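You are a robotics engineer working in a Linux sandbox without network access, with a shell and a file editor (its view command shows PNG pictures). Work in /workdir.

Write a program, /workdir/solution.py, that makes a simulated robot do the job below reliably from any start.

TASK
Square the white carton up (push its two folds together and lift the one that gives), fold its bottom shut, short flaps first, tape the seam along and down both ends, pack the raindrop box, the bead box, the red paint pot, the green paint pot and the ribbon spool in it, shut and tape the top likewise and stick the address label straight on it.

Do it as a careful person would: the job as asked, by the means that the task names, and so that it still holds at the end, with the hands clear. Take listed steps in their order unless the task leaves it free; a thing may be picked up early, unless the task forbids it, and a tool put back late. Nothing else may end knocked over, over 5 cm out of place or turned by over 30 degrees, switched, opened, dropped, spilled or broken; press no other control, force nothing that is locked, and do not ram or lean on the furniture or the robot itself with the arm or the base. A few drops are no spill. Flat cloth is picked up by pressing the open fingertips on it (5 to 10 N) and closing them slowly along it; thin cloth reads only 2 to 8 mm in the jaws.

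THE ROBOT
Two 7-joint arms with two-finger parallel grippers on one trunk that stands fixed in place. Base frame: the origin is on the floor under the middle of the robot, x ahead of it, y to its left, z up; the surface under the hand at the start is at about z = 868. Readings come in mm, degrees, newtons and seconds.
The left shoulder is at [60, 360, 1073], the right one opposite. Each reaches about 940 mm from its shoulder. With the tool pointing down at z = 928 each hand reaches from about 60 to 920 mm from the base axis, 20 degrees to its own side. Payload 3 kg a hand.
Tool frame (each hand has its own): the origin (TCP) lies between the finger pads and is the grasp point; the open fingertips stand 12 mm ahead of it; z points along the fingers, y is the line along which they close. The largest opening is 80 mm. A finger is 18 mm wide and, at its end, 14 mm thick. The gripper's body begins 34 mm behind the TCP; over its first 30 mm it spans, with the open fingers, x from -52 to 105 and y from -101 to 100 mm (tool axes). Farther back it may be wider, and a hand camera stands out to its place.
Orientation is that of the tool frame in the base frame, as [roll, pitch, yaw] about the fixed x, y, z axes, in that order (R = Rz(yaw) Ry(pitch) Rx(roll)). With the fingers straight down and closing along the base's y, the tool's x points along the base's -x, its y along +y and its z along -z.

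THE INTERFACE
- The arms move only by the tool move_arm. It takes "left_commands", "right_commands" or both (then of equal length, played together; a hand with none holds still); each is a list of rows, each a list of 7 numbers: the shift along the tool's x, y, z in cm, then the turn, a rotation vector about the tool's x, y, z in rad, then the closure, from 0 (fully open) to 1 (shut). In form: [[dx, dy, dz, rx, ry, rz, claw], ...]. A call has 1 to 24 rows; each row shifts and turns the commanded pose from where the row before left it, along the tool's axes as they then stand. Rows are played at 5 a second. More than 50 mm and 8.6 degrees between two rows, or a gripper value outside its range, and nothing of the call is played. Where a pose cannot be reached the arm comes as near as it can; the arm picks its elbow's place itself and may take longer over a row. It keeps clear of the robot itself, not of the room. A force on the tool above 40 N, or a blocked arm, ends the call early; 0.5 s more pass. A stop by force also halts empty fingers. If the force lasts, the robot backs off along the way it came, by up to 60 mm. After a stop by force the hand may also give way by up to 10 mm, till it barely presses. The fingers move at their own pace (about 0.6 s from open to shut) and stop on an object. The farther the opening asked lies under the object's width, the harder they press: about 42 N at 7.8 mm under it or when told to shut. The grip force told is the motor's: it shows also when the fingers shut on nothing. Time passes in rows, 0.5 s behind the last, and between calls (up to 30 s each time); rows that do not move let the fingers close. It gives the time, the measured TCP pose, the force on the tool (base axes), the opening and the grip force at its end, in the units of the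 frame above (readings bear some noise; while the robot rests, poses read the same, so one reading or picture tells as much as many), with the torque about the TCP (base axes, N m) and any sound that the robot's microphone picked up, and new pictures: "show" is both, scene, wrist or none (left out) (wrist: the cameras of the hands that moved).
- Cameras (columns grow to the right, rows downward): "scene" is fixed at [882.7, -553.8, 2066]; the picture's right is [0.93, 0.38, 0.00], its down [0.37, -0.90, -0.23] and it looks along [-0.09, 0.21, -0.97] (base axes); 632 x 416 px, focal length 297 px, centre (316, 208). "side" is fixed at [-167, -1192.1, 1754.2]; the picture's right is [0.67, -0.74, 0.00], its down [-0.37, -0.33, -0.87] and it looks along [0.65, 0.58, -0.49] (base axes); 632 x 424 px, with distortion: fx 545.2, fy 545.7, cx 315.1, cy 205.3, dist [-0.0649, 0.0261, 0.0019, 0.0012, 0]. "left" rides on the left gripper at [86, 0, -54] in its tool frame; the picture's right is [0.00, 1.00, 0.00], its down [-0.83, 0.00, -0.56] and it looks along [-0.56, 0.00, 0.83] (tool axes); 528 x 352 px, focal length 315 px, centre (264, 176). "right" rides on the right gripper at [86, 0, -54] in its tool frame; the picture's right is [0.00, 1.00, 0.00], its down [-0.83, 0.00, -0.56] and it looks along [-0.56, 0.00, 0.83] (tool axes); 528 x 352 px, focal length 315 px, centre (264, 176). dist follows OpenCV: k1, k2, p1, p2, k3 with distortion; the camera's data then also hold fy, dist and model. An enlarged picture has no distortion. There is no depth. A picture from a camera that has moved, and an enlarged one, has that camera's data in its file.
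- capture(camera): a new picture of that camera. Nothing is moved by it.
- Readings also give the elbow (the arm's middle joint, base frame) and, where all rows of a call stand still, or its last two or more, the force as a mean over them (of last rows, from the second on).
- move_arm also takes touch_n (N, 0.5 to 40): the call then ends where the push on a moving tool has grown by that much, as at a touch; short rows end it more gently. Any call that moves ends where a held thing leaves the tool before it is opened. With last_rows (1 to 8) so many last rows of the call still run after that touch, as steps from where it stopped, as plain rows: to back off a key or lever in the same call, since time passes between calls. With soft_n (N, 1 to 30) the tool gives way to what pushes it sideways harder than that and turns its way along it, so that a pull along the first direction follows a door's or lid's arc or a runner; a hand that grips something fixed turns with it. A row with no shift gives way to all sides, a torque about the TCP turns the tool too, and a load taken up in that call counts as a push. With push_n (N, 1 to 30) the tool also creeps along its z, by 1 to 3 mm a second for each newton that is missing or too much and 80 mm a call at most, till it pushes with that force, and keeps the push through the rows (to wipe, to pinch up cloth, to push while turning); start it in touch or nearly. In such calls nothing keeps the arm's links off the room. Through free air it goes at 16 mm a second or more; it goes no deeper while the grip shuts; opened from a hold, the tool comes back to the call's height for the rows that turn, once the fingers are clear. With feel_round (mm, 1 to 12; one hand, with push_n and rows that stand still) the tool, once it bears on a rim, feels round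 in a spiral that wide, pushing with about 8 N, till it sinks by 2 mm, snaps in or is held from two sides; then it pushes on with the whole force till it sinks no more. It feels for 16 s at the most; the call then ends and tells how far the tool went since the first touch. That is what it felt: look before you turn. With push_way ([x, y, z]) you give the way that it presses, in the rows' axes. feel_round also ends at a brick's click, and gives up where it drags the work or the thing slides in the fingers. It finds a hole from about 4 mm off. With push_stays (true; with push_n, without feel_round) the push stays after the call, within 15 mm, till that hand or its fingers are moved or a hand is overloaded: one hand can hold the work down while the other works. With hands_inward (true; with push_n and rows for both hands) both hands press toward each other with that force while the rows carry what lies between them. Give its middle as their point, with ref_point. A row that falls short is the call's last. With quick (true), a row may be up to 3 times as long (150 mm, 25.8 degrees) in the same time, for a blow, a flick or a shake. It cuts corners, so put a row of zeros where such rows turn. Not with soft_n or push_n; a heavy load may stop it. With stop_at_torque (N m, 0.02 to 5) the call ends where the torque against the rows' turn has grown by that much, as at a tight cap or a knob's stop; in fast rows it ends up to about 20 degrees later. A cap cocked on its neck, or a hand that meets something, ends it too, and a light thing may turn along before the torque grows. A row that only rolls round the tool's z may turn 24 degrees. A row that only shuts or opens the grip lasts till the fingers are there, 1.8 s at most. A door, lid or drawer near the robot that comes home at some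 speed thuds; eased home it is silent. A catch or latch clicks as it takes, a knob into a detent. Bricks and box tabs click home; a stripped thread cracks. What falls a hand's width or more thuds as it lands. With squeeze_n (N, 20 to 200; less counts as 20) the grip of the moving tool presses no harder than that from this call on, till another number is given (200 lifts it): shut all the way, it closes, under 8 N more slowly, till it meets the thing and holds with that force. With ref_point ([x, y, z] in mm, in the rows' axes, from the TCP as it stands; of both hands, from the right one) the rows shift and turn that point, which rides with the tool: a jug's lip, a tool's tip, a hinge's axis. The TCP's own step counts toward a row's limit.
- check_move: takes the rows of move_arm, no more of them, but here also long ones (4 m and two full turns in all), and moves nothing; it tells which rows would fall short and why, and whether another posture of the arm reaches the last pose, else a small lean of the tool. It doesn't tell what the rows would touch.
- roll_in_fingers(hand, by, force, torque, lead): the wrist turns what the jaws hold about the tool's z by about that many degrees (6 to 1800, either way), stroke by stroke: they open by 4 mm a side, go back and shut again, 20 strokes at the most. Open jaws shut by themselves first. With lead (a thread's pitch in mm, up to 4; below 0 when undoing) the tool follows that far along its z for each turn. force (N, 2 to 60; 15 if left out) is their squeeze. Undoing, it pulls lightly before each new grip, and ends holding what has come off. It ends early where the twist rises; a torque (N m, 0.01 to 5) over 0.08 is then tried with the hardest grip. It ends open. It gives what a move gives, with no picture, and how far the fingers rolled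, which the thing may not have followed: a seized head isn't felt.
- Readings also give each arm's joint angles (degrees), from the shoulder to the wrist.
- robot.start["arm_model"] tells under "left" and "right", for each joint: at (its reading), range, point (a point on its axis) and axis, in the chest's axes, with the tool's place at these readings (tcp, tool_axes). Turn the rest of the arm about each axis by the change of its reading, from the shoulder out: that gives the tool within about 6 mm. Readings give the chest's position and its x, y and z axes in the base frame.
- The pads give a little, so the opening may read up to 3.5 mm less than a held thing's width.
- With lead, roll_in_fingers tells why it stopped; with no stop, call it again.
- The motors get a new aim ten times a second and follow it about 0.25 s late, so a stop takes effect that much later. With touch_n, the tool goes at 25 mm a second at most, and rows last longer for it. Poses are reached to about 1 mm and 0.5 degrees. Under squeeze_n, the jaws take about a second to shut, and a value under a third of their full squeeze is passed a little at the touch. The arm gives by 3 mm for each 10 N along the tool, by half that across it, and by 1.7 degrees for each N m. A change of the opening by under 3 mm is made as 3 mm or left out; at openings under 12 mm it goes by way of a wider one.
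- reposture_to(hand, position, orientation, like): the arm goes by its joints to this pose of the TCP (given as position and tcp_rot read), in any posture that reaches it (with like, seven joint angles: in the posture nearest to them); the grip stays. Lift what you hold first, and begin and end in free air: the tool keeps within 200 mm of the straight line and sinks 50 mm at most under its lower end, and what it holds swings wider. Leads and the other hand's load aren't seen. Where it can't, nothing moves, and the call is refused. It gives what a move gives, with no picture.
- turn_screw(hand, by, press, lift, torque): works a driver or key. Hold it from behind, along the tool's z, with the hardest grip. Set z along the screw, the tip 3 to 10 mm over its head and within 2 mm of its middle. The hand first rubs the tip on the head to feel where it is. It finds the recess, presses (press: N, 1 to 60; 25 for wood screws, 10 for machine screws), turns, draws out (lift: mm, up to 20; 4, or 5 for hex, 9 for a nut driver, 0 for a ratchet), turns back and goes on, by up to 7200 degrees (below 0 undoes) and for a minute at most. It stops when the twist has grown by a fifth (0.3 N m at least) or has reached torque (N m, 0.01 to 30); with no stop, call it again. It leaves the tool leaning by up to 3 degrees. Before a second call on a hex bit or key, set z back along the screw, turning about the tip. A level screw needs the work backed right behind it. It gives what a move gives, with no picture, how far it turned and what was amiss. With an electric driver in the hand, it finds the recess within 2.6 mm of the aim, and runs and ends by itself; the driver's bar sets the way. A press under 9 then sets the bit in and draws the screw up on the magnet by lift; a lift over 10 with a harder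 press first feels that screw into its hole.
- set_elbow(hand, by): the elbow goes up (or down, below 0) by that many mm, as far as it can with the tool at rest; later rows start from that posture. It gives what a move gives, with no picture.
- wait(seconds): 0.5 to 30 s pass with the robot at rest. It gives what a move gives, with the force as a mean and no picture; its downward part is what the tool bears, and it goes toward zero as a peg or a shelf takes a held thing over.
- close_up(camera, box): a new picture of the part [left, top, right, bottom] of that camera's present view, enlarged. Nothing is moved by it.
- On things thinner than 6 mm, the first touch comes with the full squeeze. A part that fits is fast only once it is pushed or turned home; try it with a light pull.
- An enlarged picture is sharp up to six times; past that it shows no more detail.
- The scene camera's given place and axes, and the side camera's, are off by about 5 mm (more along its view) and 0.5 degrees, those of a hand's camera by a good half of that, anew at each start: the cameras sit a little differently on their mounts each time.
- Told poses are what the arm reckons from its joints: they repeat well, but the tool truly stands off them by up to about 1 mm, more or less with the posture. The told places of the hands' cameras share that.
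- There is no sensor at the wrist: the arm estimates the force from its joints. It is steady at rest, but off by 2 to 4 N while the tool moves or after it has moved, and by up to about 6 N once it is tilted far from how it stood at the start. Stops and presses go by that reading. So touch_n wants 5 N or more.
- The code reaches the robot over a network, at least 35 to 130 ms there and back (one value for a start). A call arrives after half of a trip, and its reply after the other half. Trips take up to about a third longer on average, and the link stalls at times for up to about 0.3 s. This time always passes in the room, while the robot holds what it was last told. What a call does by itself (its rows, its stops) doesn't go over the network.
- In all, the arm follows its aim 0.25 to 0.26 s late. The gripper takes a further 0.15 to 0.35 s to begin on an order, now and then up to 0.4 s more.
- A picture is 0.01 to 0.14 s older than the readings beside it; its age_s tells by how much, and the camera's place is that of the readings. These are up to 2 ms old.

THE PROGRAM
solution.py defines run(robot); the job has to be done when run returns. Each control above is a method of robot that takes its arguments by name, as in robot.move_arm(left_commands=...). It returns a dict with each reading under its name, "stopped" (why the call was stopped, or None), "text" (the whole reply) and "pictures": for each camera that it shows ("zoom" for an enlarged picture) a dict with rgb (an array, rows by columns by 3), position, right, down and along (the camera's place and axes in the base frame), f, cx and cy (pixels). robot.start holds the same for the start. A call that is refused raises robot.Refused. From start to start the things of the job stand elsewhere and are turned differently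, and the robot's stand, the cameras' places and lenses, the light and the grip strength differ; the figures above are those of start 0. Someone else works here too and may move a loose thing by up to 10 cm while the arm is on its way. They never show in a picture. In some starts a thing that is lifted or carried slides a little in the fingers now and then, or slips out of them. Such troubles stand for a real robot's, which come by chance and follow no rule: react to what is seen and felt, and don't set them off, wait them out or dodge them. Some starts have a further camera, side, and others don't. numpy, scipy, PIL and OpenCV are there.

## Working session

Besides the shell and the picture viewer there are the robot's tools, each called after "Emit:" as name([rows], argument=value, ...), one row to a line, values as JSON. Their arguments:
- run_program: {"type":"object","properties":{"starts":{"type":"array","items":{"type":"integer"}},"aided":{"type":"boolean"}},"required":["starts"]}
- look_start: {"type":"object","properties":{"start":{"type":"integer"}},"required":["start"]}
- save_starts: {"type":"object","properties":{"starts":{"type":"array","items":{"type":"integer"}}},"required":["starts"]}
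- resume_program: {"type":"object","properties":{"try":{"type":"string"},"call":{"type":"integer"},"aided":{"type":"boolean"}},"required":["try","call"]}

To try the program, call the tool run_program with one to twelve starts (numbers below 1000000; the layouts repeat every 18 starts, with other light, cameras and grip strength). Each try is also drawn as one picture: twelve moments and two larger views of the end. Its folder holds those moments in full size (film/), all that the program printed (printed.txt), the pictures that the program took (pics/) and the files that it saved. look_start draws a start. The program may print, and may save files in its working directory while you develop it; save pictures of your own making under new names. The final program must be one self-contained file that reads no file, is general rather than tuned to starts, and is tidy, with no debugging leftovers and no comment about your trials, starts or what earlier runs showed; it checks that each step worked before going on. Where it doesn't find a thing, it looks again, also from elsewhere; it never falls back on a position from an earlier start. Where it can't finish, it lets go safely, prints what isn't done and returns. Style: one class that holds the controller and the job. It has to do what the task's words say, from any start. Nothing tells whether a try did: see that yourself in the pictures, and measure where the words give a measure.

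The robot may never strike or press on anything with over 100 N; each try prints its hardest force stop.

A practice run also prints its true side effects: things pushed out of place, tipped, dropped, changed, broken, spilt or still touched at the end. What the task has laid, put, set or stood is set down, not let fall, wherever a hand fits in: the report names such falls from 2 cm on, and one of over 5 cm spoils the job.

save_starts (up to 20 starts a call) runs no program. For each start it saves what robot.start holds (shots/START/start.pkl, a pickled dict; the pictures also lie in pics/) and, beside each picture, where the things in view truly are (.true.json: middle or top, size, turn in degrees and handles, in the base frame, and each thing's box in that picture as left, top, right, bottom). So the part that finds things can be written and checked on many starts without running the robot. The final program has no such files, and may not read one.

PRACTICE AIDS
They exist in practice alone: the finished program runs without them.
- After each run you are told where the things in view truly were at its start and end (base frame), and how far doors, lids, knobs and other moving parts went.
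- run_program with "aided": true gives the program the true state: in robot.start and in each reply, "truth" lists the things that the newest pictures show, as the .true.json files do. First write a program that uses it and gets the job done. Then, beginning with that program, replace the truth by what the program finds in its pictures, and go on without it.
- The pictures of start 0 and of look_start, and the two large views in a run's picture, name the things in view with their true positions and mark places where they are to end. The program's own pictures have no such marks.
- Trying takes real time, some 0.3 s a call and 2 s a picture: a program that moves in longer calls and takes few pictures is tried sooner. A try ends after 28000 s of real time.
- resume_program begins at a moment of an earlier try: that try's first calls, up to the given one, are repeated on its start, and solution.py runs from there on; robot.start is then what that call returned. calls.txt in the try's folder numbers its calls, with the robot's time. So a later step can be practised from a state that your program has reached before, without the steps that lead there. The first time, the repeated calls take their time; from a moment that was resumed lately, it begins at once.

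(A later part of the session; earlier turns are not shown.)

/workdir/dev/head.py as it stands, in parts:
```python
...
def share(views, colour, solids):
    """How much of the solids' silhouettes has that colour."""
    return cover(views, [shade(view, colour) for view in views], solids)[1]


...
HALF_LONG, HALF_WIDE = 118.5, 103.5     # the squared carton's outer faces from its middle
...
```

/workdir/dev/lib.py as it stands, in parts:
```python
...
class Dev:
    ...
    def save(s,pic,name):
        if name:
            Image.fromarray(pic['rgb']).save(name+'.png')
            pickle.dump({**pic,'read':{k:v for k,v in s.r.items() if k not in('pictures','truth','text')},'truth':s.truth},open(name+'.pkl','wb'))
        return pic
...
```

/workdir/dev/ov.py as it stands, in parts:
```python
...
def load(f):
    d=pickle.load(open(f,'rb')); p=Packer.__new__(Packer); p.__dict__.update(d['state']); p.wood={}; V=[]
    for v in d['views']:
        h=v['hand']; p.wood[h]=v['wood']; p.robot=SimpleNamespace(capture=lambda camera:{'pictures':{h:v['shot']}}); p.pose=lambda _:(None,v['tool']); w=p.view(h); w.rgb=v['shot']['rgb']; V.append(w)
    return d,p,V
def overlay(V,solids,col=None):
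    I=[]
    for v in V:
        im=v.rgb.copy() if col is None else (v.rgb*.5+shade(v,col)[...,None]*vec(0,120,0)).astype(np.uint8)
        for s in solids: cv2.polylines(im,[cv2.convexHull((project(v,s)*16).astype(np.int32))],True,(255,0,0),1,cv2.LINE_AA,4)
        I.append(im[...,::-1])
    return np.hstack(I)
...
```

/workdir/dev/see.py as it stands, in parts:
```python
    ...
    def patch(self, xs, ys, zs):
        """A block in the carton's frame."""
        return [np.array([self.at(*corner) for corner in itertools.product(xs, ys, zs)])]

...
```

Emit:
run_program(starts=[28,27,19,20,31,32,34,36], aided=true)

```text
start 28: the program ran to its end; ended at 1361 s after 855 calls; force stops 0; side effects: none; picture: runs/077_start28/film.png
truly, at the start (base frame, mm): raindrop box middle [709.0, -88.0, 884.0], turned 175.0 degrees; white carton inside top [608.0, -260.0, 971.0], turned -92.0 degrees; bead box middle [573.0, 106.0, 885.0], turned -63.0 degrees; red paint pot middle [564.0, -9.0, 890.0], turned -129.0 degrees; green paint pot middle [482.0, 127.0, 890.0], turned 12.0 degrees; ribbon spool middle [481.0, -61.0, 881.0], turned 162.0 degrees; address label middle [753.0, 78.0, 943.0], turned -62.0 degrees; label feeder middle [773.0, 88.0, 905.0], turned -62.0 degrees; white carton left bottom flap middle [556.0, -243.0, 877.0], turned to 0.0 degrees (shut 90.0, open 0.0); white carton front bottom flap middle [552.0, -258.0, 870.0], turned to 0.0 degrees (shut 90.0, open 0.0); white carton back bottom flap middle [544.0, -458.0, 881.0], turned to 0.0 degrees (shut 90.0, open 0.0); white carton left wall middle [649.0, -247.0, 877.0], turned to 2.0 degrees (shut 90.0, open 0.0); white carton right bottom flap middle [547.0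, -473.0, 873.0], turned to -0.0 degrees (shut 90.0, open 0.0); open cardboard box middle [717.0, 528.0, 988.0], turned -87.0 degrees; white carton back wall middle [640.0, -461.0, 881.0], turned to 178.0 degrees (shut 90.0, open 0.0); white carton left top flap middle [741.0, -250.0, 877.0], turned to 0.0 degrees (shut 90.0, open 0.0)
truly, at the end (base frame, mm): white carton middle [547.0, -88.0, 915.0], turned 11.0 degrees; raindrop box middle [581.0, -239.0, 891.0], turned 11.0 degrees; white carton inside top [567.0, -188.0, 876.0], turned 11.0 degrees; bead box middle [557.0, -114.0, 893.0], turned 101.0 degrees; red paint pot middle [594.0, -170.0, 898.0], turned 57.0 degrees; green paint pot middle [543.0, -180.0, 898.0], turned 159.0 degrees; ribbon spool middle [579.0, -224.0, 920.0], turned -148.0 degrees; address label middle [559.0, -135.0, 963.0], turned -78.0 degrees; white carton left top flap middle [505.0, -199.0, 957.0], turned to 89.8 degrees (shut 90.0, open 0.0); white carton back top flap middle [583.0, -237.0, 961.0], turned to 89.7 degrees (shut 90.0, open 0.0); white carton left wall middle [456.0, -210.0, 915.0], turned to 88.2 degrees (shut 90.0, open 0.0); white carton back wall middle [593.0, -286.0, 915.0], turned to 91.8 degrees (shut 90.0, open 0.0); open cardboard box middle [717.0, 528.0, 988.0], turned -87.0 degrees
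truly, parts that move: white carton left bottom flap turns from 90 (shut) to 0 (open) degrees: 0 at the start, 0 to 108 on the way, 89.8 at the end; white carton front bottom flap turns from 90 (shut) to 0 (open) degrees: 0 at the start, -21.8 to 90.2 on the way, 90 at the end; white carton back bottom flap turns from 90 (shut) to 0 (open) degrees: 0 at the start, -23.4 to 90.2 on the way, 90 at the end; white carton left wall turns from 90 (shut) to 0 (open) degrees: 2 at the start, 2 to 103.9 on the way, 88.2 at the end; white carton right bottom flap turns from 90 (shut) to 0 (open) degrees: -0 at the start, -1 to 106.5 on the way, 89.8 at the end; white carton back wall turns from 90 (shut) to 0 (open) degrees: 178 at the start, 76.1 to 178 on the way, 91.8 at the end; white carton left top flap turns from 90 (shut) to 0 (open) degrees: 0 at the start, 0 to 103.2 on the way, 89.8 at the end; third bench drawer slides from 0 (shut) to 360 (open) mm: 0 at the start, 0 to 0 on the way, 0 at the end

start 27: the program ran to its end; ended at 598 s after 379 calls; force stops 2, the hardest at 40 N; side effects: none; picture: runs/077_start27/film.png
truly, at the start (base frame, mm): white carton middle [725.0, -197.0, 870.0], turned -104.0 degrees; raindrop box middle [730.0, 9.0, 884.0], turned 17.0 degrees; white carton inside top [687.0, -187.0, 971.0], turned -104.0 degrees; bead box middle [701.0, 164.0, 885.0], turned -5.0 degrees; red paint pot middle [647.0, 241.0, 890.0], turned 9.0 degrees; green paint pot middle [520.0, 59.0, 890.0], turned 46.0 degrees; ribbon spool middle [606.0, 117.0, 881.0], turned -147.0 degrees; address label middle [871.0, -29.0, 943.0], turned -88.0 degrees; white carton back bottom flap middle [582.0, -366.0, 881.0], turned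 to 0.0 degrees (shut 90.0, open 0.0); white carton right bottom flap middle [582.0, -382.0, 873.0], turned to -0.0 degrees (shut 90.0, open 0.0); white carton back wall middle [676.0, -390.0, 881.0], turned to 178.0 degrees (shut 90.0, open 0.0); white carton front bottom flap middle [632.0, -173.0, 870.0], turned to 0.0 degrees (shut 90.0, open 0.0); white carton left bottom flap middle [640.0, -159.0, 877.0], turned to 0.0 degrees (shut 90.0, open 0.0); white carton right wall middle [672.0, -405.0, 873.0], turned to 2.0 degrees (shut 90.0, open 0.0); white carton left wall middle [729.0, -182.0, 877.0], turned to 2.0 degrees (shut 90.0, open 0.0); white carton back top flap middle [769.0, -414.0, 881.0], turned to 0.0 degrees (shut 90.0, open 0.0)
truly, at the end (base frame, mm): white carton middle [544.0, -157.0, 1014.0], turned -170.0 degrees; raindrop box middle [516.0, 209.0, 884.0], turned 90.0 degrees; white carton inside top [562.0, -257.0, 1054.0], turned -170.0 degrees; bead box middle [700.0, 166.0, 885.0], turned -4.0 degrees; red paint pot middle [647.0, 241.0, 890.0], turned 9.0 degrees; green paint pot middle [519.0, 89.0, 890.0], turned 46.0 degrees; ribbon spool middle [606.0, 117.0, 881.0], turned -147.0 degrees; address label middle [871.0, -29.0, 943.0], turned -88.0 degrees; white carton back bottom flap middle [573.0, -318.0, 1092.0], turned to 51.6 degrees (shut 90.0, open 0.0); white carton right bottom flap middle [497.0, -269.0, 1058.0], turned to 87.9 degrees (shut 90.0, open 0.0); white carton right wall middle [447.0, -277.0, 1014.0], turned to 89.8 degrees (shut 90.0, open 0.0); white carton back wall middle [580.0, -357.0, 1014.0], turned to 90.2 degrees (shut 90.0, open 0.0); white carton front bottom flap middle [551.0, -196.0, 1091.0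], turned to 52.3 degrees (shut 90.0, open 0.0); white carton right top flap middle [447.0, -277.0, 922.0], turned to -0.0 degrees (shut 90.0, open 0.0); white carton left bottom flap middle [627.0, -245.0, 1058.0], turned to 87.9 degrees (shut 90.0, open 0.0); white carton back top flap middle [580.0, -356.0, 918.0], turned to 1.0 degrees (shut 90.0, open 0.0)
truly, parts that move: white carton back bottom flap turns from 90 (shut) to 0 (open) degrees: 0 at the start, -23.3 to 90.2 on the way, 51.6 at the end; white carton right bottom flap turns from 90 (shut) to 0 (open) degrees: -0 at the start, -1 to 106.4 on the way, 87.9 at the end; white carton back wall turns from 90 (shut) to 0 (open) degrees: 178 at the start, 75.6 to 178 on the way, 90.2 at the end; white carton front bottom flap turns from 90 (shut) to 0 (open) degrees: 0 at the start, -21.4 to 90.2 on the way, 52.3 at the end; white carton left bottom flap turns from 90 (shut) to 0 (open) degrees: 0 at the start, 0 to 107.8 on the way, 87.9 at the end; white carton right wall turns from 90 (shut) to 0 (open) degrees: 2 at the start, 2 to 104.4 on the way, 89.8 at the end; white carton left wall turns from 90 (shut) to 0 (open) degrees: 2 at the start, 2 to 104.4 on the way, 89.6 at the end; white carton back top flap turns from 90 (shut) to 0 (open) degrees: 0 at the start, -0.4 to 2.1 on the way, 1 at the end
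STUCK shut could not fold the flaps in

start 19: the program ran to its end; ended at 1393 s after 857 calls; force stops 0; side effects: none; picture: runs/077_start19/film.png
truly, at the start (base frame, mm): white carton middle [610.0, -237.0, 870.0], turned -89.0 degrees; raindrop box middle [635.0, 225.0, 884.0], turned -89.0 degrees; white carton inside top [571.0, -238.0, 971.0], turned -89.0 degrees; bead box middle [565.0, 88.0, 885.0], turned 86.0 degrees; red paint pot middle [813.0, -142.0, 890.0], turned -177.0 degrees; green paint pot middle [663.0, 37.0, 890.0], turned 67.0 degrees; ribbon spool middle [628.0, -52.0, 881.0], turned -79.0 degrees; address label middle [765.0, 21.0, 943.0], turned -98.0 degrees; white carton left bottom flap middle [518.0, -224.0, 877.0], turned to 0.0 degrees (shut 90.0, open 0.0); white carton front bottom flap middle [514.0, -239.0, 870.0], turned to 0.0 degrees (shut 90.0, open 0.0); white carton back bottom flap middle [518.0, -439.0, 881.0], turned to 0.0 degrees (shut 90.0, open 0.0); white carton left wall middle [610.0, -222.0, 877.0], turned to 2.0 degrees (shut 90.0, open 0.0); white carton back wall middle [615.0, -437.0, 881.0], turned to 178.0 degrees (shut 90.0, open 0.0); white carton left top flap middle [702.0, -220.0, 877.0], turned to 0.0 degrees (shut 90.0, open 0.0); white carton front top flap middle [707.0, -235.0, 870.0], turned to 0.0 degrees (shut 90.0, open 0.0); white carton back top flap middle [711.0, -435.0, 881.0], turned to 0.0 degrees (shut 90.0, open 0.0)
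truly, at the end (base frame, mm): white carton middle [551.0, -92.0, 915.0], turned 11.0 degrees; raindrop box middle [582.0, -245.0, 891.0], turned -169.0 degrees; red paint pot middle [596.0, -173.0, 898.0], turned -81.0 degrees; green paint pot middle [543.0, -183.0, 898.0], turned 82.0 degrees; ribbon spool middle [579.0, -229.0, 920.0], turned -157.0 degrees; address label middle [561.0, -139.0, 963.0], turned -78.0 degrees; white carton left top flap middle [508.0, -203.0, 957.0], turned to 89.9 degrees (shut 90.0, open 0.0); white carton back top flap middle [586.0, -241.0, 961.0], turned to 89.7 degrees (shut 90.0, open 0.0); white carton left wall middle [459.0, -214.0, 915.0], turned to 88.2 degrees (shut 90.0, open 0.0); white carton back wall middle [596.0, -291.0, 915.0], turned to 91.8 degrees (shut 90.0, open 0.0); open cardboard box middle [717.0, 528.0, 988.0], turned -87.0 degrees; red tape gun middle [606.0, -626.0, 897.0], turned 13.0 degrees
truly, parts that move: white carton left bottom flap turns from 90 (shut) to 0 (open) degrees: 0 at the start, 0 to 106.6 on the way, 89.8 at the end; white carton front bottom flap turns from 90 (shut) to 0 (open) degrees: 0 at the start, -24.6 to 90.2 on the way, 90 at the end; white carton back bottom flap turns from 90 (shut) to 0 (open) degrees: 0 at the start, -23.4 to 90.2 on the way, 90 at the end; white carton left wall turns from 90 (shut) to 0 (open) degrees: 2 at the start, 2 to 103 on the way, 88.2 at the end; white carton back wall turns from 90 (shut) to 0 (open) degrees: 178 at the start, 77 to 178 on the way, 91.8 at the end; white carton left top flap turns from 90 (shut) to 0 (open) degrees: 0 at the start, 0 to 103.2 on the way, 89.9 at the end; white carton front top flap turns from 90 (shut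) to 0 (open) degrees: 0 at the start, -17.8 to 90.2 on the way, 90.1 at the end; white carton back top flap turns from 90 (shut) to 0 (open) degrees: 0 at the start, -17.9 to 90.2 on the way, 89.7 at the end

start 20: the program ran to its end; ended at 1350 s after 838 calls; force stops 0; side effects: none; picture: runs/077_start20/film.png
truly, at the start (base frame, mm): white carton middle [663.0, -235.0, 870.0], turned -99.0 degrees; raindrop box middle [642.0, -40.0, 884.0], turned 88.0 degrees; white carton inside top [624.0, -229.0, 971.0], turned -99.0 degrees; bead box middle [606.0, 193.0, 885.0], turned 162.0 degrees; red paint pot middle [527.0, -31.0, 890.0], turned -79.0 degrees; green paint pot middle [500.0, 74.0, 890.0], turned 126.0 degrees; ribbon spool middle [609.0, 54.0, 881.0], turned 167.0 degrees; address label middle [763.0, 29.0, 943.0], turned -57.0 degrees; white carton left bottom flap middle [574.0, -205.0, 877.0], turned to 0.0 degrees (shut 90.0, open 0.0); white carton front bottom flap middle [568.0, -220.0, 870.0], turned to 0.0 degrees (shut 90.0, open 0.0); white carton back bottom flap middle [536.0, -417.0, 881.0], turned to 0.0 degrees (shut 90.0, open 0.0); white carton left wall middle [665.0, -220.0, 877.0], turned to 2.0 degrees (shut 90.0, open 0.0); white carton right bottom flap middle [537.0, -432.0, 873.0], turned to -0.0 degrees (shut 90.0, open 0.0); label feeder middle [782.0, 41.0, 905.0], turned -57.0 degrees; white carton back wall middle [631.0, -432.0, 881.0], turned to 178.0 degrees (shut 90.0, open 0.0); white carton right wall middle [628.0, -448.0, 873.0], turned to 2.0 degrees (shut 90.0, open 0.0)
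truly, at the end (base frame, mm): white carton middle [517.0, -149.0, 915.0], turned 11.0 degrees; raindrop box middle [547.0, -303.0, 891.0], turned 11.0 degrees; white carton inside top [536.0, -249.0, 876.0], turned 11.0 degrees; bead box middle [523.0, -177.0, 893.0], turned -79.0 degrees; red paint pot middle [559.0, -233.0, 898.0], turned -22.0 degrees; green paint pot middle [508.0, -242.0, 898.0], turned -88.0 degrees; ribbon spool middle [544.0, -289.0, 920.0], turned 57.0 degrees; address label middle [530.0, -199.0, 963.0], turned -79.0 degrees; white carton left top flap middle [474.0, -260.0, 957.0], turned to 89.8 degrees (shut 90.0, open 0.0); white carton back top flap middle [552.0, -298.0, 961.0], turned to 89.8 degrees (shut 90.0, open 0.0); white carton left wall middle [424.0, -271.0, 915.0], turned to 88.3 degrees (shut 90.0, open 0.0); white carton back wall middle [561.0, -348.0, 915.0], turned to 91.7 degrees (shut 90.0, open 0.0); white carton front top flap middle [526.0, -199.0, 961.0], turned to 90.1 degrees (shut 90.0, open 0.0); open cardboard box middle [717.0, 528.0, 988.0], turned -87.0 degrees; white carton right top flap middle [604.0, -237.0, 957.0], turned to 89.8 degrees (shut 90.0, open 0.0); white carton left bottom flap middle [474.0, -260.0, 873.0], turned to 89.8 degrees (shut 90.0, open 0.0)
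truly, parts that move: white carton left bottom flap turns from 90 (shut) to 0 (open) degrees: 0 at the start, -1 to 106.5 on the way, 89.8 at the end; white carton front bottom flap turns from 90 (shut) to 0 (open) degrees: 0 at the start, -23.6 to 90.2 on the way, 90 at the end; white carton back bottom flap turns from 90 (shut) to 0 (open) degrees: 0 at the start, -22.6 to 90.2 on the way, 90 at the end; white carton left wall turns from 90 (shut) to 0 (open) degrees: 2 at the start, 2 to 103.1 on the way, 88.3 at the end; white carton right bottom flap turns from 90 (shut) to 0 (open) degrees: -0 at the start, -0.5 to 105.9 on the way, 89.8 at the end; white carton back wall turns from 90 (shut) to 0 (open) degrees: 178 at the start, 76.9 to 178 on the way, 91.7 at the end; white carton right wall turns from 90 (shut) to 0 (open) degrees: 2 at the start, 2 to 103.1 on the way, 88.3 at the end; third bench drawer slides from 0 (shut) to 360 (open) mm: 0 at the start, 0 to 0 on the way, 0 at the end

start 31: the program ran to its end; ended at 1373 s after 876 calls; force stops 1, the hardest at 40 N; side effects: none; picture: runs/077_start31/film.png
truly, at the start (base frame, mm): white carton middle [660.0, -80.0, 870.0], turned -90.0 degrees; raindrop box middle [681.0, 88.0, 884.0], turned 57.0 degrees; white carton inside top [620.0, -80.0, 971.0], turned -90.0 degrees; bead box middle [653.0, 230.0, 885.0], turned -104.0 degrees; red paint pot middle [560.0, 86.0, 890.0], turned 61.0 degrees; green paint pot middle [641.0, 294.0, 890.0], turned 172.0 degrees; ribbon spool middle [526.0, 324.0, 881.0], turned 68.0 degrees; address label middle [808.0, 150.0, 943.0], turned -90.0 degrees; white carton back bottom flap middle [564.0, -280.0, 881.0],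 turned to 0.0 degrees (shut 90.0, open 0.0); white carton right bottom flap middle [568.0, -295.0, 873.0], turned to -0.0 degrees (shut 90.0, open 0.0); white carton left bottom flap middle [568.0, -65.0, 877.0], turned to 0.0 degrees (shut 90.0, open 0.0); white carton front bottom flap middle [564.0, -80.0, 870.0], turned to 0.0 degrees (shut 90.0, open 0.0); white carton back wall middle [660.0, -280.0, 881.0], turned to 178.0 degrees (shut 90.0, open 0.0); white carton left wall middle [660.0, -65.0, 877.0], turned to 2.0 degrees (shut 90.0, open 0.0); white carton back top flap middle [756.0, -280.0, 881.0], turned to 0.0 degrees (shut 90.0, open 0.0); white carton left top flap middle [752.0, -65.0, 877.0], turned to 0.0 degrees (shut 90.0, open 0.0)
truly, at the end (base frame, mm): white carton middle [602.0, 14.0, 915.0], turned 11.0 degrees; raindrop box middle [630.0, -140.0, 891.0], turned 11.0 degrees; white carton inside top [621.0, -86.0, 876.0], turned 11.0 degrees; red paint pot middle [643.0, -72.0, 898.0], turned 116.0 degrees; ribbon spool middle [628.0, -123.0, 920.0], turned -12.0 degrees; address label middle [604.0, -38.0, 963.0], turned -79.0 degrees
truly, parts that move: white carton back bottom flap turns from 90 (shut) to 0 (open) degrees: 0 at the start, -23 to 90.2 on the way, 90 at the end; white carton right bottom flap turns from 90 (shut) to 0 (open) degrees: -0 at the start, -0.8 to 106 on the way, 89.8 at the end; white carton left bottom flap turns from 90 (shut) to 0 (open) degrees: 0 at the start, 0 to 107.9 on the way, 89.8 at the end; white carton front bottom flap turns from 90 (shut) to 0 (open) degrees: 0 at the start, -21.3 to 90.2 on the way, 90 at the end; white carton back wall turns from 90 (shut) to 0 (open) degrees: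 178 at the start, 76.6 to 178 on the way, 91.8 at the end; white carton left wall turns from 90 (shut) to 0 (open) degrees: 2 at the start, 2 to 103.4 on the way, 88.2 at the end; white carton back top flap turns from 90 (shut) to 0 (open) degrees: 0 at the start, -17.2 to 90.2 on the way, 89.7 at the end; white carton left top flap turns from 90 (shut) to 0 (open) degrees: 0 at the start, 0 to 103.1 on the way, 89.9 at the end

start 32: the program ran to its end; ended at 1376 s after 865 calls; force stops 0; side effects: none; picture: runs/077_start32/film.png
truly, at the start (base frame, mm): white carton middle [587.0, -229.0, 870.0], turned -91.0 degrees; raindrop box middle [644.0, -29.0, 884.0], turned -102.0 degrees; white carton inside top [547.0, -228.0, 971.0], turned -91.0 degrees; bead box middle [668.0, 90.0, 885.0], turned -113.0 degrees; red paint pot middle [536.0, -44.0, 890.0], turned -139.0 degrees; green paint pot middle [614.0, 173.0, 890.0], turned 144.0 degrees; ribbon spool middle [482.0, 42.0, 881.0], turned 22.0 degrees; address label middle [786.0, -31.0, 943.0], turned -118.0 degrees; white carton back bottom flap middle [486.0, -427.0, 881.0], turned to 0.0 degrees (shut 90.0, open 0.0); white carton right bottom flap middle [490.0, -442.0, 873.0], turned to -0.0 degrees (shut 90.0, open 0.0); white carton back wall middle [583.0, -429.0, 881.0], turned to 178.0 degrees (shut 90.0, open 0.0); white carton right wall middle [582.0, -444.0, 873.0], turned to 2.0 degrees (shut 90.0, open 0.0); white carton left bottom flap middle [495.0, -212.0, 877.0], turned to 0.0 degrees (shut 90.0, open 0.0); white carton front bottom flap middle [490.0, -227.0, 870.0], turned to 0.0 degrees (shut 90.0, open 0.0); white carton left wall middle [587.0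, -214.0, 877.0], turned to 2.0 degrees (shut 90.0, open 0.0); white carton back top flap middle [679.0, -431.0, 881.0], turned to 0.0 degrees (shut 90.0, open 0.0)
truly, at the end (base frame, mm): white carton middle [548.0, -105.0, 915.0], turned 11.0 degrees; raindrop box middle [580.0, -255.0, 891.0], turned -169.0 degrees; white carton inside top [568.0, -205.0, 876.0], turned 11.0 degrees; bead box middle [556.0, -130.0, 893.0], turned 101.0 degrees; red paint pot middle [606.0, -174.0, 895.0], turned -64.0 degrees; green paint pot middle [542.0, -196.0, 898.0], turned -70.0 degrees; ribbon spool middle [577.0, -240.0, 920.0], turned 13.0 degrees; address label middle [559.0, -156.0, 963.0], turned -79.0 degrees; white carton left top flap middle [506.0, -216.0, 957.0], turned to 89.8 degrees (shut 90.0, open 0.0); white carton back top flap middle [584.0, -254.0, 961.0], turned to 89.7 degrees (shut 90.0, open 0.0); white carton left wall middle [456.0, -227.0, 915.0], turned to 88.3 degrees (shut 90.0, open 0.0); white carton back wall middle [593.0, -304.0, 915.0], turned to 91.7 degrees (shut 90.0, open 0.0); open cardboard box middle [717.0, 528.0, 988.0], turned -87.0 degrees
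truly, parts that move: white carton back bottom flap turns from 90 (shut) to 0 (open) degrees: 0 at the start, -23.3 to 90.2 on the way, 90 at the end; white carton right bottom flap turns from 90 (shut) to 0 (open) degrees: -0 at the start, -0.9 to 106.9 on the way, 89.8 at the end; white carton back wall turns from 90 (shut) to 0 (open) degrees: 178 at the start, 75.6 to 178 on the way, 91.7 at the end; white carton right wall turns from 90 (shut) to 0 (open) degrees: 2 at the start, 2 to 104.4 on the way, 88.3 at the end; white carton left bottom flap turns from 90 (shut) to 0 (open) degrees: 0 at the start, 0 to 107.4 on the way, 89.8 at the end; white carton front bottom flap turns from 90 (shut) to 0 (open) degrees: 0 at the start, -22.1 to 90.2 on the way, 90 at the end; white carton left wall turns from 90 (shut) to 0 (open) degrees: 2 at the start, 2 to 104.4 on the way, 88.3 at the end; white carton back top flap turns from 90 (shut) to 0 (open) degrees: 0 at the start, -17.8 to 90.2 on the way, 89.7 at the end

start 34: the program ran to its end; ended at 1580 s after 1029 calls; force stops 0; side effects: none; picture: runs/077_start34/film.png
truly, at the start (base frame, mm): white carton middle [659.0, -290.0, 870.0], turned -108.0 degrees; raindrop box middle [674.0, 168.0, 884.0], turned -52.0 degrees; white carton inside top [622.0, -278.0, 971.0], turned -108.0 degrees; bead box middle [566.0, 32.0, 885.0], turned 126.0 degrees; red paint pot middle [486.0, -194.0, 890.0], turned -109.0 degrees; green paint pot middle [567.0, -48.0, 890.0], turned -76.0 degrees; ribbon spool middle [653.0, -52.0, 881.0], turned -156.0 degrees; address label middle [805.0, -77.0, 943.0], turned -84.0 degrees; white carton left bottom flap middle [576.0, -247.0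, 877.0], turned to 0.0 degrees (shut 90.0, open 0.0); white carton front bottom flap middle [568.0, -261.0, 870.0], turned to 0.0 degrees (shut 90.0, open 0.0); white carton back bottom flap middle [506.0, -451.0, 881.0], turned to 0.0 degrees (shut 90.0, open 0.0); white carton right bottom flap middle [505.0, -466.0, 873.0], turned to -0.0 degrees (shut 90.0, open 0.0); white carton left wall middle [664.0, -276.0, 877.0], turned to 2.0 degrees (shut 90.0, open 0.0); white carton back wall middle [598.0, -480.0, 881.0], turned to 178.0 degrees (shut 90.0, open 0.0); white carton right wall middle [593.0, -495.0, 873.0], turned to 2.0 degrees (shut 90.0, open 0.0); white carton left top flap middle [752.0, -304.0, 877.0], turned to 0.0 degrees (shut 90.0, open 0.0)
truly, at the end (base frame, mm): white carton middle [530.0, -130.0, 915.0], turned 11.0 degrees; raindrop box middle [564.0, -282.0, 891.0], turned -169.0 degrees; white carton inside top [549.0, -230.0, 876.0], turned 11.0 degrees; bead box middle [539.0, -156.0, 893.0], turned -79.0 degrees; red paint pot middle [576.0, -211.0, 898.0], turned -51.0 degrees; green paint pot middle [525.0, -222.0, 898.0], turned 121.0 degrees; ribbon spool middle [561.0, -268.0, 920.0], turned 115.0 degrees; address label middle [805.0, -77.0, 943.0], turned -84.0 degrees; white carton left top flap middle [485.0, -243.0, 957.0], turned to 89.9 degrees (shut 90.0, open 0.0); white carton back top flap middle [559.0, -280.0, 961.0], turned to 89.9 degrees (shut 90.0, open 0.0); white carton left wall middle [435.0, -253.0, 915.0], turned to 90.0 degrees (shut 90.0, open 0.0); white carton back wall middle [569.0, -330.0, 915.0], turned to 90.0 degrees (shut 90.0, open 0.0); open cardboard box middle [717.0, 478.0, 988.0],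 turned -87.0 degrees; white carton front top flap middle [540.0, -180.0, 961.0], turned to 90.2 degrees (shut 90.0, open 0.0); white carton left bottom flap middle [485.0, -243.0, 873.0], turned to 89.8 degrees (shut 90.0, open 0.0); white carton right top flap middle [614.0, -217.0, 957.0], turned to 89.9 degrees (shut 90.0, open 0.0)
truly, parts that move: white carton left bottom flap turns from 90 (shut) to 0 (open) degrees: 0 at the start, 0 to 108.1 on the way, 89.8 at the end; white carton front bottom flap turns from 90 (shut) to 0 (open) degrees: 0 at the start, -22.6 to 90.2 on the way, 90 at the end; white carton back bottom flap turns from 90 (shut) to 0 (open) degrees: 0 at the start, -24.1 to 90.2 on the way, 90 at the end; white carton right bottom flap turns from 90 (shut) to 0 (open) degrees: -0 at the start, -0.4 to 106.1 on the way, 89.8 at the end; white carton left wall turns from 90 (shut) to 0 (open) degrees: 2 at the start, 2 to 104.9 on the way, 90 at the end; white carton back wall turns from 90 (shut) to 0 (open) degrees: 178 at the start, 75.1 to 178 on the way, 90 at the end; white carton right wall turns from 90 (shut) to 0 (open) degrees: 2 at the start, 2 to 104.9 on the way, 90 at the end; white carton left top flap turns from 90 (shut) to 0 (open) degrees: 0 at the start, 0 to 103.2 on the way, 89.9 at the end
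STUCK tape2 could not tape the seam

start 36: the program ran to its end; ended at 602 s after 358 calls; force stops 2, the hardest at 42 N; side effects: none; picture: runs/077_start36/film.png
truly, at the start (base frame, mm): raindrop box middle [727.0, -8.0, 884.0], turned -114.0 degrees; white carton inside top [670.0, -180.0, 971.0], turned -90.0 degrees; bead box middle [681.0, 227.0, 885.0], turned -100.0 degrees; red paint pot middle [606.0, 247.0, 890.0], turned -168.0 degrees; green paint pot middle [767.0, 183.0, 890.0], turned 91.0 degrees; ribbon spool middle [631.0, -23.0, 881.0], turned -124.0 degrees; address label middle [858.0, 50.0, 943.0], turned -90.0 degrees; white carton left bottom flap middle [618.0, -165.0, 877.0], turned to 0.0 degrees (shut 90.0, open 0.0); white carton back bottom flap middle [614.0, -380.0, 881.0], turned to 0.0 degrees (shut 90.0, open 0.0); white carton front bottom flap middle [614.0, -180.0, 870.0], turned to 0.0 degrees (shut 90.0, open 0.0); white carton right bottom flap middle [618.0, -395.0, 873.0], turned to -0.0 degrees (shut 90.0, open 0.0); white carton left wall middle [710.0, -165.0, 877.0], turned to 2.0 degrees (shut 90.0, open 0.0); white carton back wall middle [710.0, -380.0, 881.0], turned to 178.0 degrees (shut 90.0, open 0.0); white carton right wall middle [710.0, -395.0, 873.0], turned to 2.0 degrees (shut 90.0, open 0.0); white carton left top flap middle [802.0, -165.0, 877.0], turned to 0.0 degrees (shut 90.0, open 0.0); white carton back top flap middle [806.0, -380.0, 881.0], turned to 0.0 degrees (shut 90.0, open 0.0)
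truly, at the end (base frame, mm): white carton middle [611.0, -105.0, 1014.0], turned -170.0 degrees; raindrop box middle [572.0, 181.0, 884.0], turned 0.0 degrees; white carton inside top [628.0, -206.0, 1054.0], turned -170.0 degrees; bead box middle [681.0, 227.0, 885.0], turned -100.0 degrees; red paint pot middle [606.0, 247.0, 890.0], turned -168.0 degrees; green paint pot middle [767.0, 183.0, 890.0], turned 91.0 degrees; ribbon spool middle [629.0, 169.0, 881.0], turned -124.0 degrees; address label middle [858.0, 50.0, 943.0], turned -90.0 degrees; white carton right wall middle [513.0, -225.0, 1014.0], turned to 89.9 degrees (shut 90.0, open 0.0); white carton back bottom flap middle [638.0, -267.0, 1091.0], turned to 52.1 degrees (shut 90.0, open 0.0); white carton right bottom flap middle [563.0, -217.0, 1058.0], turned to 87.9 degrees (shut 90.0, open 0.0); white carton back wall middle [645.0, -306.0, 1014.0], turned to 90.1 degrees (shut 90.0, open 0.0); white carton right top flap middle [513.0, -225.0, 922.0], turned to -0.0 degrees (shut 90.0, open 0.0); white carton front bottom flap middle [618.0, -145.0, 1091.0], turned to 52.4 degrees (shut 90.0, open 0.0); white carton back top flap middle [645.0, -305.0, 918.0], turned to 1.5 degrees (shut 90.0, open 0.0)
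truly, parts that move: white carton left bottom flap turns from 90 (shut) to 0 (open) degrees: 0 at the start, 0 to 106.7 on the way, 87.9 at the end; white carton back bottom flap turns from 90 (shut) to 0 (open) degrees: 0 at the start, -23.8 to 90.2 on the way, 52.1 at the end; white carton front bottom flap turns from 90 (shut) to 0 (open) degrees: 0 at the start, -21.7 to 90.2 on the way, 52.4 at the end; white carton right bottom flap turns from 90 (shut) to 0 (open) degrees: -0 at the start, -0.6 to 107 on the way, 87.9 at the end; white carton left wall turns from 90 (shut) to 0 (open) degrees: 2 at the start, 2 to 103.9 on the way, 89.7 at the end; white carton back wall turns from 90 (shut) to 0 (open) degrees: 178 at the start, 76.1 to 178 on the way, 90.1 at the end; white carton right wall turns from 90 (shut) to 0 (open) degrees: 2 at the start, 2 to 103.9 on the way, 89.9 at the end; white carton left top flap turns from 90 (shut) to 0 (open) degrees: 0 at the start, 0 to 0 on the way, -0 at the end
STUCK shut could not fold the flaps in
```

```bash
cd /workdir/dev; ./T 8
```

```text
## 077_start19
shut 418 fold_long_flaps.press L[499 -156 1117] F[0 2 6] w0 SHORT (row 3: the arm would meet the other arm; short by 3.0 mm and 2.0 degrees) 
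pack NOTE moved raindrop box [93. -28. 0.] to [728. 197. 884.] tilt 0 hands [105 834]
label label 0.9 0 [963.0, 963.0] [-3.3 53.9 1.2]
## 077_start20
erect SEE red paint pot 1 [-9.4 5.5 0. ] (([460.6, 171.5]), 0.0)
shut2 SEE carton 2 [6.7 -3.2 1. ] (([581.7, -193.7]), 10.0)
label label -0.1 0 [963.0, 963.0] [-0.6 54.8 1.2]
## 077_start27
plan SEE bead box 6 [6.7 -1.8 -85.3] (([707.7, 162.2]), -0.3)
plan SEE red paint pot 6 [-16.7 -4.9 -0. ] (([630.3, 236.1]), 0.0)
shut NOTE setback the flaps were not felt
shut 459 fold_long_flaps.press L[494 -143 1113] F[-1 1 1] w0 SHORT (row 3: the arm would meet the other arm; short by 4.0 mm and 2.0 degrees) 
shut 494 hold_flaps.feel L[473 -200 1094] F[-2 1 5] w56 STOP stopped in row 1 (left hand): the force on the tool passed its limit at 40 N (th 
shut NOTE setback stopped in row 1 (left hand): the force on the tool passed its limit at 40 N (the readings are from after the stop); the commanded pose i
shut STUCK shut could not fold the flaps in
## 077_start28
shut SEE carton 2 [-0.3 6. 0.5] (([542.3, -188.5]), 88.5)
label label 0.5 0 [963.0, 963.0] [1.1 52.4 1.2]
## 077_start31
erect SEE ribbon spool 1 [6.4 -2.2 -0. ] (([532.4, 321.8]), 0.0)
shut SEE carton 2 [-6.5 -2.9 -0.6] (([623.2, -91. ]), 9.4)
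pack NOTE moved raindrop box [8. -51. 0.] to [526. 128. 884.] tilt 0 hands [94 714]
pack 707 take.descend L[505 179 912] F[1 -1 4] w66 STOP stopped in row 5 (left hand): the force on the tool changed by as much as was as 
pack 734 drag_clear.drag L[555 158 912] F[0 0 1] w8 STOP stopped in row 6 (left hand): the force on the tool passed its limit at 40 N (th 
label label -0.0 0 [963.0, 963.0] [-9.1 52.4 1.2]
## 077_start32
erect NOTE moved red paint pot [-51. -31. -92.] to [525. 13. 888.] tilt 88 hands [597 105]
erect 90 set_down.descend R[573 43 977] F[-2 0 0] w29 heard=thud STOP stopped in row 1 (right hand): the held thing left the tool; the commanded pose 
erect SEE red paint pot 1 [-7. 7.4 -0. ] (([518. , 20.4]), 0.0)
erect 124 take.rise L[516 21 916] F[2 2 1] w31 STOP stopped in row 3 (left hand): the held thing left the tool; the commanded pose i 
pack NOTE moved raindrop box [41. -20. 0.] to [509. 115. 884.] tilt 0 hands [96 701]
shut2 1069 fold_long_flaps.press L[501 -168 1020] F[2 4 6] w0 SHORT (row 3: the arm would meet the other arm; short by 4.0 mm and 2.0 degrees) 
label label -0.1 0 [963.0, 963.0] [-0.1 50.1 1.2]
## 077_start34
erect SEE red paint pot 1 [-10.3 -1.6 -0. ] (([475.7, -195.6]), 0.0)
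tape2 NOTE tape does not show
tape2 STUCK tape2 could not tape the seam
## 077_start36
shut NOTE setback the flaps were not felt
shut 500 hold_flaps.feel L[541 -146 1094] F[-2 0 4] w57 STOP stopped in row 1 (left hand): the force on the tool passed its limit at 42 N (th 
shut NOTE setback stopped in row 1 (left hand): the force on the tool passed its limit at 42 N (the readings are from after the stop); the commanded pose i
shut STUCK shut could not fold the flaps in
```

```bash
cd /workdir/dev; ./G 077_start27 shut | grep -v "search\|park" | cut -c1-190 | sed -n '14,75p'; python3 - <<'E'
import glob
from PIL import Image
fs=sorted(glob.glob('/workdir/runs/077_start27/a*setback*'))[:2]+sorted(glob.glob('/workdir/runs/077_start36/a*setback*'))[:2]+sorted(glob.glob('/workdir/runs/077_start34/a*'))[1:3]
print(fs)
W=Image.new('RGB',(1264,421*3))
for i,f in enumerate(fs):
    im=Image.open(f); W.paste(im.resize((632,421)),(632*(i%2),421*(i//2)))
W.save('/workdir/pics/s.png')
E
```

```text
295 attempt.carry_by_flaps L[640 -72 1130] F[-4 4 10] w3 R[563 -290 1130] F[-2 -3 11] w3 | C[588 -80 1014] y-172 t90 lw90
298 attempt.carry_by_flaps L[639 -52 1127] F[-2 7 9] w3 R[566 -310 1128] F[-2 -6 7] w3 | C[589 -80 1014] y-173 t90 bb-17 fb-17 lw90
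300 fold_shut.place_carton L[639 -54 1124] F[-1 2 4] w44 R[566 -308 1123] F[-1 -2 4] w44 | C[589 -78 1014] y-172 t90 bb-16 fb-15 lw89
301 fold_shut.place_carton R[569 -330 1194] F[1 0 0] w44 | C[589 -79 1014] y-172 t90 bb-15 fb-15 lw89
304 fold_shut.place_carton L[636 -32 1194] F[-1 1 0] w44 | C[590 -81 1014] y-172 t90 bb-15 fb-15 lw88
SEE carton 2 [-3.4 1.2 0.3] (array([600.7, -180.5]), 8.3)
SKEW -1.5 [-17. -17. 0. 0.] C[590 -81 1014] y-172 t90 bb-15 fb-15 lw88
322 attempt.fold_short_flaps R[526 -283 1205] F[-2 -1 0] w0 
324 attempt.fold_short_flaps R[483 -203 1177] F[0 0 1] w0 
330 fold_short_flaps.feel R[483 -203 1171] F[1 0 6] w0 
331 attempt.fold_short_flaps R[492 -201 1171] F[-3 0 6] w0 | C[590 -80 1014] y-172 t90 bb-15 rb4 fb-15 lw88
332 attempt.fold_short_flaps R[501 -200 1170] F[-5 -1 5] w0 | C[590 -80 1014] y-172 t90 bb-15 rb9 fb-15 lw88
332 attempt.fold_short_flaps R[510 -199 1168] F[-4 -1 8] w0 | C[590 -80 1014] y-172 t90 bb-15 rb14 fb-15 lw88
333 attempt.fold_short_flaps R[518 -197 1166] F[-2 -2 7] w0 | C[590 -79 1014] y-172 t90 bb-15 rb19 fb-15 lw88
334 fold_short_flaps.press R[534 -195 1159] F[-2 -2 10] w0 | C[590 -79 1014] y-172 t90 bb-15 rb29 fb-15 lw88
336 fold_short_flaps.press R[556 -192 1142] F[1 -1 8] w0 | C[590 -78 1015] y-172 t90 bb-15 rb45 fb-15 lw88
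337 fold_short_flaps.press R[572 -190 1121] F[1 -1 5] w0 | C[589 -76 1014] y-171 t90 bb-15 rb61 fb-15 lw87
338 fold_short_flaps.press R[582 -189 1095] F[-1 -3 4] w0 | C[589 -75 1014] y-171 t90 bb-15 rb76 fb-15 lw87
340 fold_short_flaps.press R[585 -188 1069] F[-2 -1 4] w0 | C[588 -78 1014] y-171 t90 bb-15 rb92 fb-15 lw88
341 fold_short_flaps.press R[582 -189 1047] F[1 -2 4] w0 | C[588 -78 1014] y-171 t90 bb-15 rb106 fb-15 lw88
343 attempt.fold_short_flaps R[555 -193 1192] F[0 -1 -2] w0 | C[586 -77 1014] y-172 t90 bb-15 rb54 fb-15 lw88
346 attempt.fold_short_flaps R[721 -169 1177] F[-2 1 1] w0 
352 fold_short_flaps.feel R[721 -169 1172] F[-2 0 7] w0 
352 attempt.fold_short_flaps R[712 -170 1171] F[2 0 6] w0 | C[586 -77 1014] y-172 t90 bb-15 rb54 fb-15 lb6 lw88
354 attempt.fold_short_flaps R[704 -172 1170] F[3 2 6] w0 | C[586 -78 1014] y-172 t90 bb-15 rb54 fb-15 lb10 lw88
354 attempt.fold_short_flaps R[696 -173 1168] F[3 2 4] w0 | C[585 -78 1014] y-172 t90 bb-15 rb54 fb-15 lb15 lw88
355 attempt.fold_short_flaps R[687 -174 1165] F[1 0 7] w0 | C[585 -78 1014] y-172 t90 bb-15 rb54 fb-15 lb20 lw88
356 fold_short_flaps.press R[672 -176 1157] F[2 0 8] w0 | C[585 -79 1014] y-172 t90 bb-15 rb54 fb-15 lb30 lw88
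358 fold_short_flaps.press R[651 -179 1141] F[0 0 6] w0 | C[585 -79 1014] y-172 t90 bb-15 rb54 fb-15 lb46 lw88
359 fold_short_flaps.press R[635 -181 1120] F[0 1 4] w0 | C[586 -81 1014] y-171 t90 bb-15 rb54 fb-15 lb61 lw87
360 fold_short_flaps.press R[626 -183 1094] F[1 1 4] w0 | C[586 -82 1014] y-171 t90 bb-15 rb54 fb-15 lb77 lw87
362 fold_short_flaps.press R[622 -183 1069] F[2 -1 6] w0 | C[584 -80 1014] y-171 t90 bb-15 rb67 fb-15 lb92 lw88
363 fold_short_flaps.press R[626 -183 1047] F[-1 0 8] w0 | C[584 -80 1014] y-171 t90 bb-15 rb80 fb-15 lb108 lw88
366 attempt.fold_short_flaps R[651 -179 1193] F[0 -1 -1] w0 | C[586 -80 1014] y-171 t90 bb-15 rb54 fb-15 lb55 lw88
367 attempt.fold_short_flaps R[603 -186 1152] F[1 -1 2] w80 
370 attempt.fold_short_flaps R[604 -186 1073] F[1 1 4] w55 | C[576 -81 1014] y-172 t90 bb-15 rb90 fb-15 lb90 lw88
374 attempt.fold_long_flaps L[514 -41 1126] F[2 2 1] w0 | C[576 -80 1014] y-172 t90 bb-15 rb90 fb-15 lb90 lw88
376 fold_long_flaps.press L[520 -74 1135] F[0 5 0] w0 | C[576 -81 1017] y-172 t91 bb-15 rb90 lb90 lw88
377 fold_long_flaps.press L[522 -92 1135] F[-1 7 1] w0 | C[576 -82 1017] y-172 t91 bb-15 rb91 fb12 lb90 lw88
378 fold_long_flaps.press L[525 -111 1133] F[-2 6 2] w0 | C[575 -89 1014] y-170 t90 bb-15 rb90 fb22 lb90 lw88
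379 fold_long_flaps.press L[528 -128 1127] F[0 5 3] w0 | C[575 -89 1014] y-170 t90 bb-15 rb90 fb37 lb90 lw88
381 fold_long_flaps.press L[530 -141 1116] F[-1 3 6] w0 | C[575 -88 1014] y-170 t90 bb-15 rb90 fb50 lb90 lw88
384 attempt.fold_long_flaps R[610 -232 1221] F[0 -1 1] w0 | C[575 -89 1014] y-170 t90 bb-15 rb86 fb50 lb89 lw88
385 fold_long_flaps.press L[532 -150 1101] F[-1 2 10] w0 | C[574 -87 1014] y-170 t90 bb-15 rb88 fb67 lb89 lw88
386 fold_long_flaps.press L[532 -153 1081] F[2 2 7] w0 | C[574 -86 1014] y-170 t90 bb-15 rb90 fb87 lb90 lw88
391 attempt.fold_long_flaps R[644 -328 1126] F[2 -2 1] w0 | C[574 -86 1014] y-170 t90 bb-15 rb90 fb88 lb90 lw88
392 fold_long_flaps.press R[639 -296 1123] F[1 -6 2] w0 | C[574 -86 1014] y-170 t90 rb90 fb88 lb90 lw88
393 fold_long_flaps.press R[637 -276 1122] F[4 -5 0] w0 | C[573 -85 1015] y-169 t90 bb17 rb90 fb89 lb90 lw88
394 fold_long_flaps.press R[634 -256 1119] F[3 -7 2] w0 | C[571 -82 1014] y-169 t90 bb34 rb90 fb89 lb90 lw88
396 fold_long_flaps.press R[632 -238 1106] F[1 -5 5] w0 | C[571 -82 1014] y-168 t90 bb53 rb90 fb89 lb90 lw88
397 fold_long_flaps.press R[630 -231 1093] F[0 -5 7] w0 | C[571 -82 1014] y-168 t90 bb71 rb90 fb89 lb90 lw88
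398 fold_long_flaps.press R[629 -228 1078] F[-3 -3 9] w0 | C[571 -82 1014] y-168 t90 bb90 rb90 fb89 lb90 lw88
401 attempt.fold_long_flaps L[518 -60 1179] F[1 0 1] w0 R[641 -306 1178] F[-1 -1 -1] w0 | C[570 -82 1014] y-168 t90 bb44 rb89 fb52 lb89 lw88
408 even_flaps.hold_flaps L[510 -192 1157] F[0 1 0] w80 q[43 20 16 84 -36 65 79] e[178 217 1342] 
411 even_flaps.hold_flaps L[510 -194 1081] F[-2 1 7] w46 q[43 22 15 91 -39 57 84] e[188 210 1334] | C[572 -78 1014] y-169 t90 bb86 rb90 fb87 lb90 lw88
420 hold_flaps.feel L[510 -195 1077] F[-2 1 18] w45 | C[572 -79 1014] y-169 t90 bb90 rb90 fb90 lb90 lw88
NOTE setback the flaps were not felt
423 fold_shut.withdraw L[481 -197 1118] F[0 2 0] w44 | C[557 -86 1014] y-174 t90 bb62 rb89 fb63 lb89 lw88
426 fold_shut.withdraw R[380 -480 1290] F[1 0 -1] w20 
SEE carton 2 [-3.8 -0.2 0.2] (array([563.8, -187.4]), 6.2)
SKEW -1.6 [54.6 53.6] C[557 -86 1014] y-174 t90 bb52 rb89 fb53 lb89 lw88
444 attempt.fold_short_flaps R[484 -288 1204] F[0 -1 1] w0 
['/workdir/runs/077_start27/a0420_setback.png', '/workdir/runs/077_start27/a0494_setback.png', '/workdir/runs/077_start36/a0426_setback.png', '/workdir/runs/077_start36/a0500_setback.png', '/workdir/runs/077_start34/a1268_taped.png', '/workdir/runs/077_start34/a1426_taped.png']
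```

View /workdir/pics/s.png

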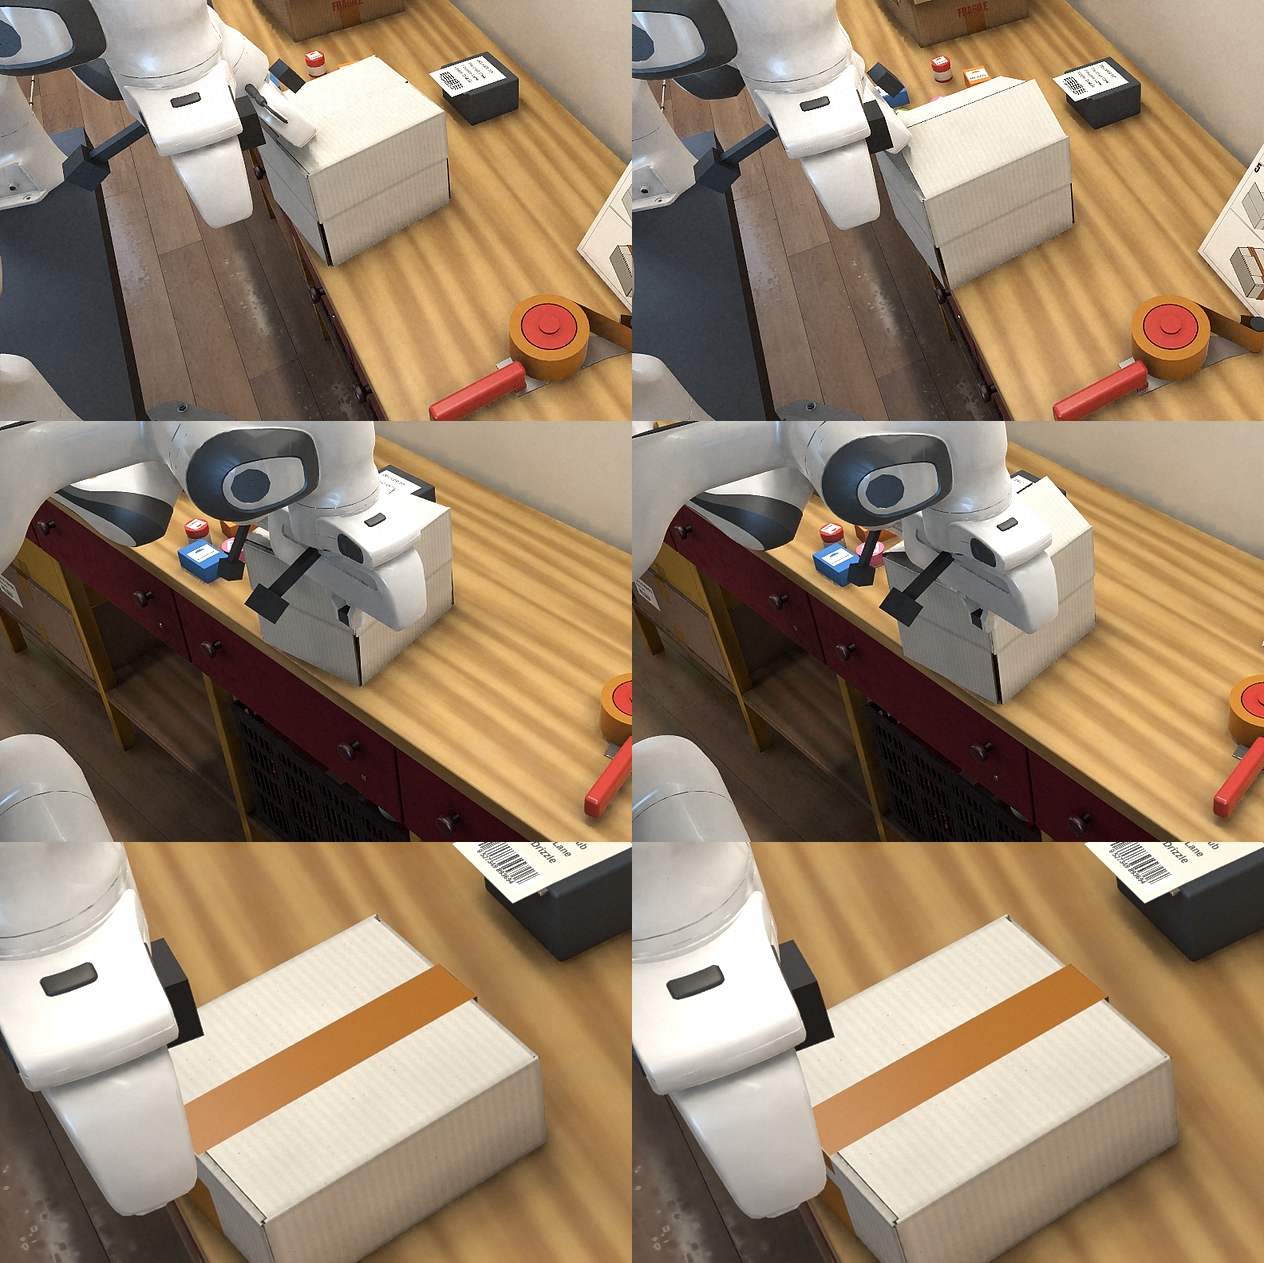

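```bash
cd /workdir/dev; cat > v9.py <<'E'
from ov import *
I=[]
for f in sorted(sum((glob.glob(f'/workdir/runs/{r}*/v*_tape.pkl') for r in sys.argv[1:]),[])):
    d,p,V=load(f); pieces=[p.patch((x,x+50),(-10,10),(2,)) for x in (-100,-50,0,50)]; end=p.patch((-HALF_LONG,),(-10,10),(-40,-20))
    a=[share(V,'tape',q) for q in pieces]; b=share(V[1:],'tape',end)
    if min(a)<.9 or b<.8:
        print(f[14:],np.round(a,2).tolist(),round(b,2),p.top); I.append(np.hstack([overlay(V,sum(pieces,[])+end),overlay(V[1:],end,'tape')]))
cv2.imwrite('/workdir/pics/s.png',np.vstack(I[-4:]))
E
python3 v9.py 072 073 075 077
```

```text
077_start34/v057_tape.pkl [1.0, 1.0, 1.0, 1.0] 0.1 93.8
077_start34/v063_tape.pkl [1.0, 1.0, 1.0, 1.0] 0.14 93.8
077_start34/v069_tape.pkl [1.0, 1.0, 1.0, 1.0] 0.2 93.8
```

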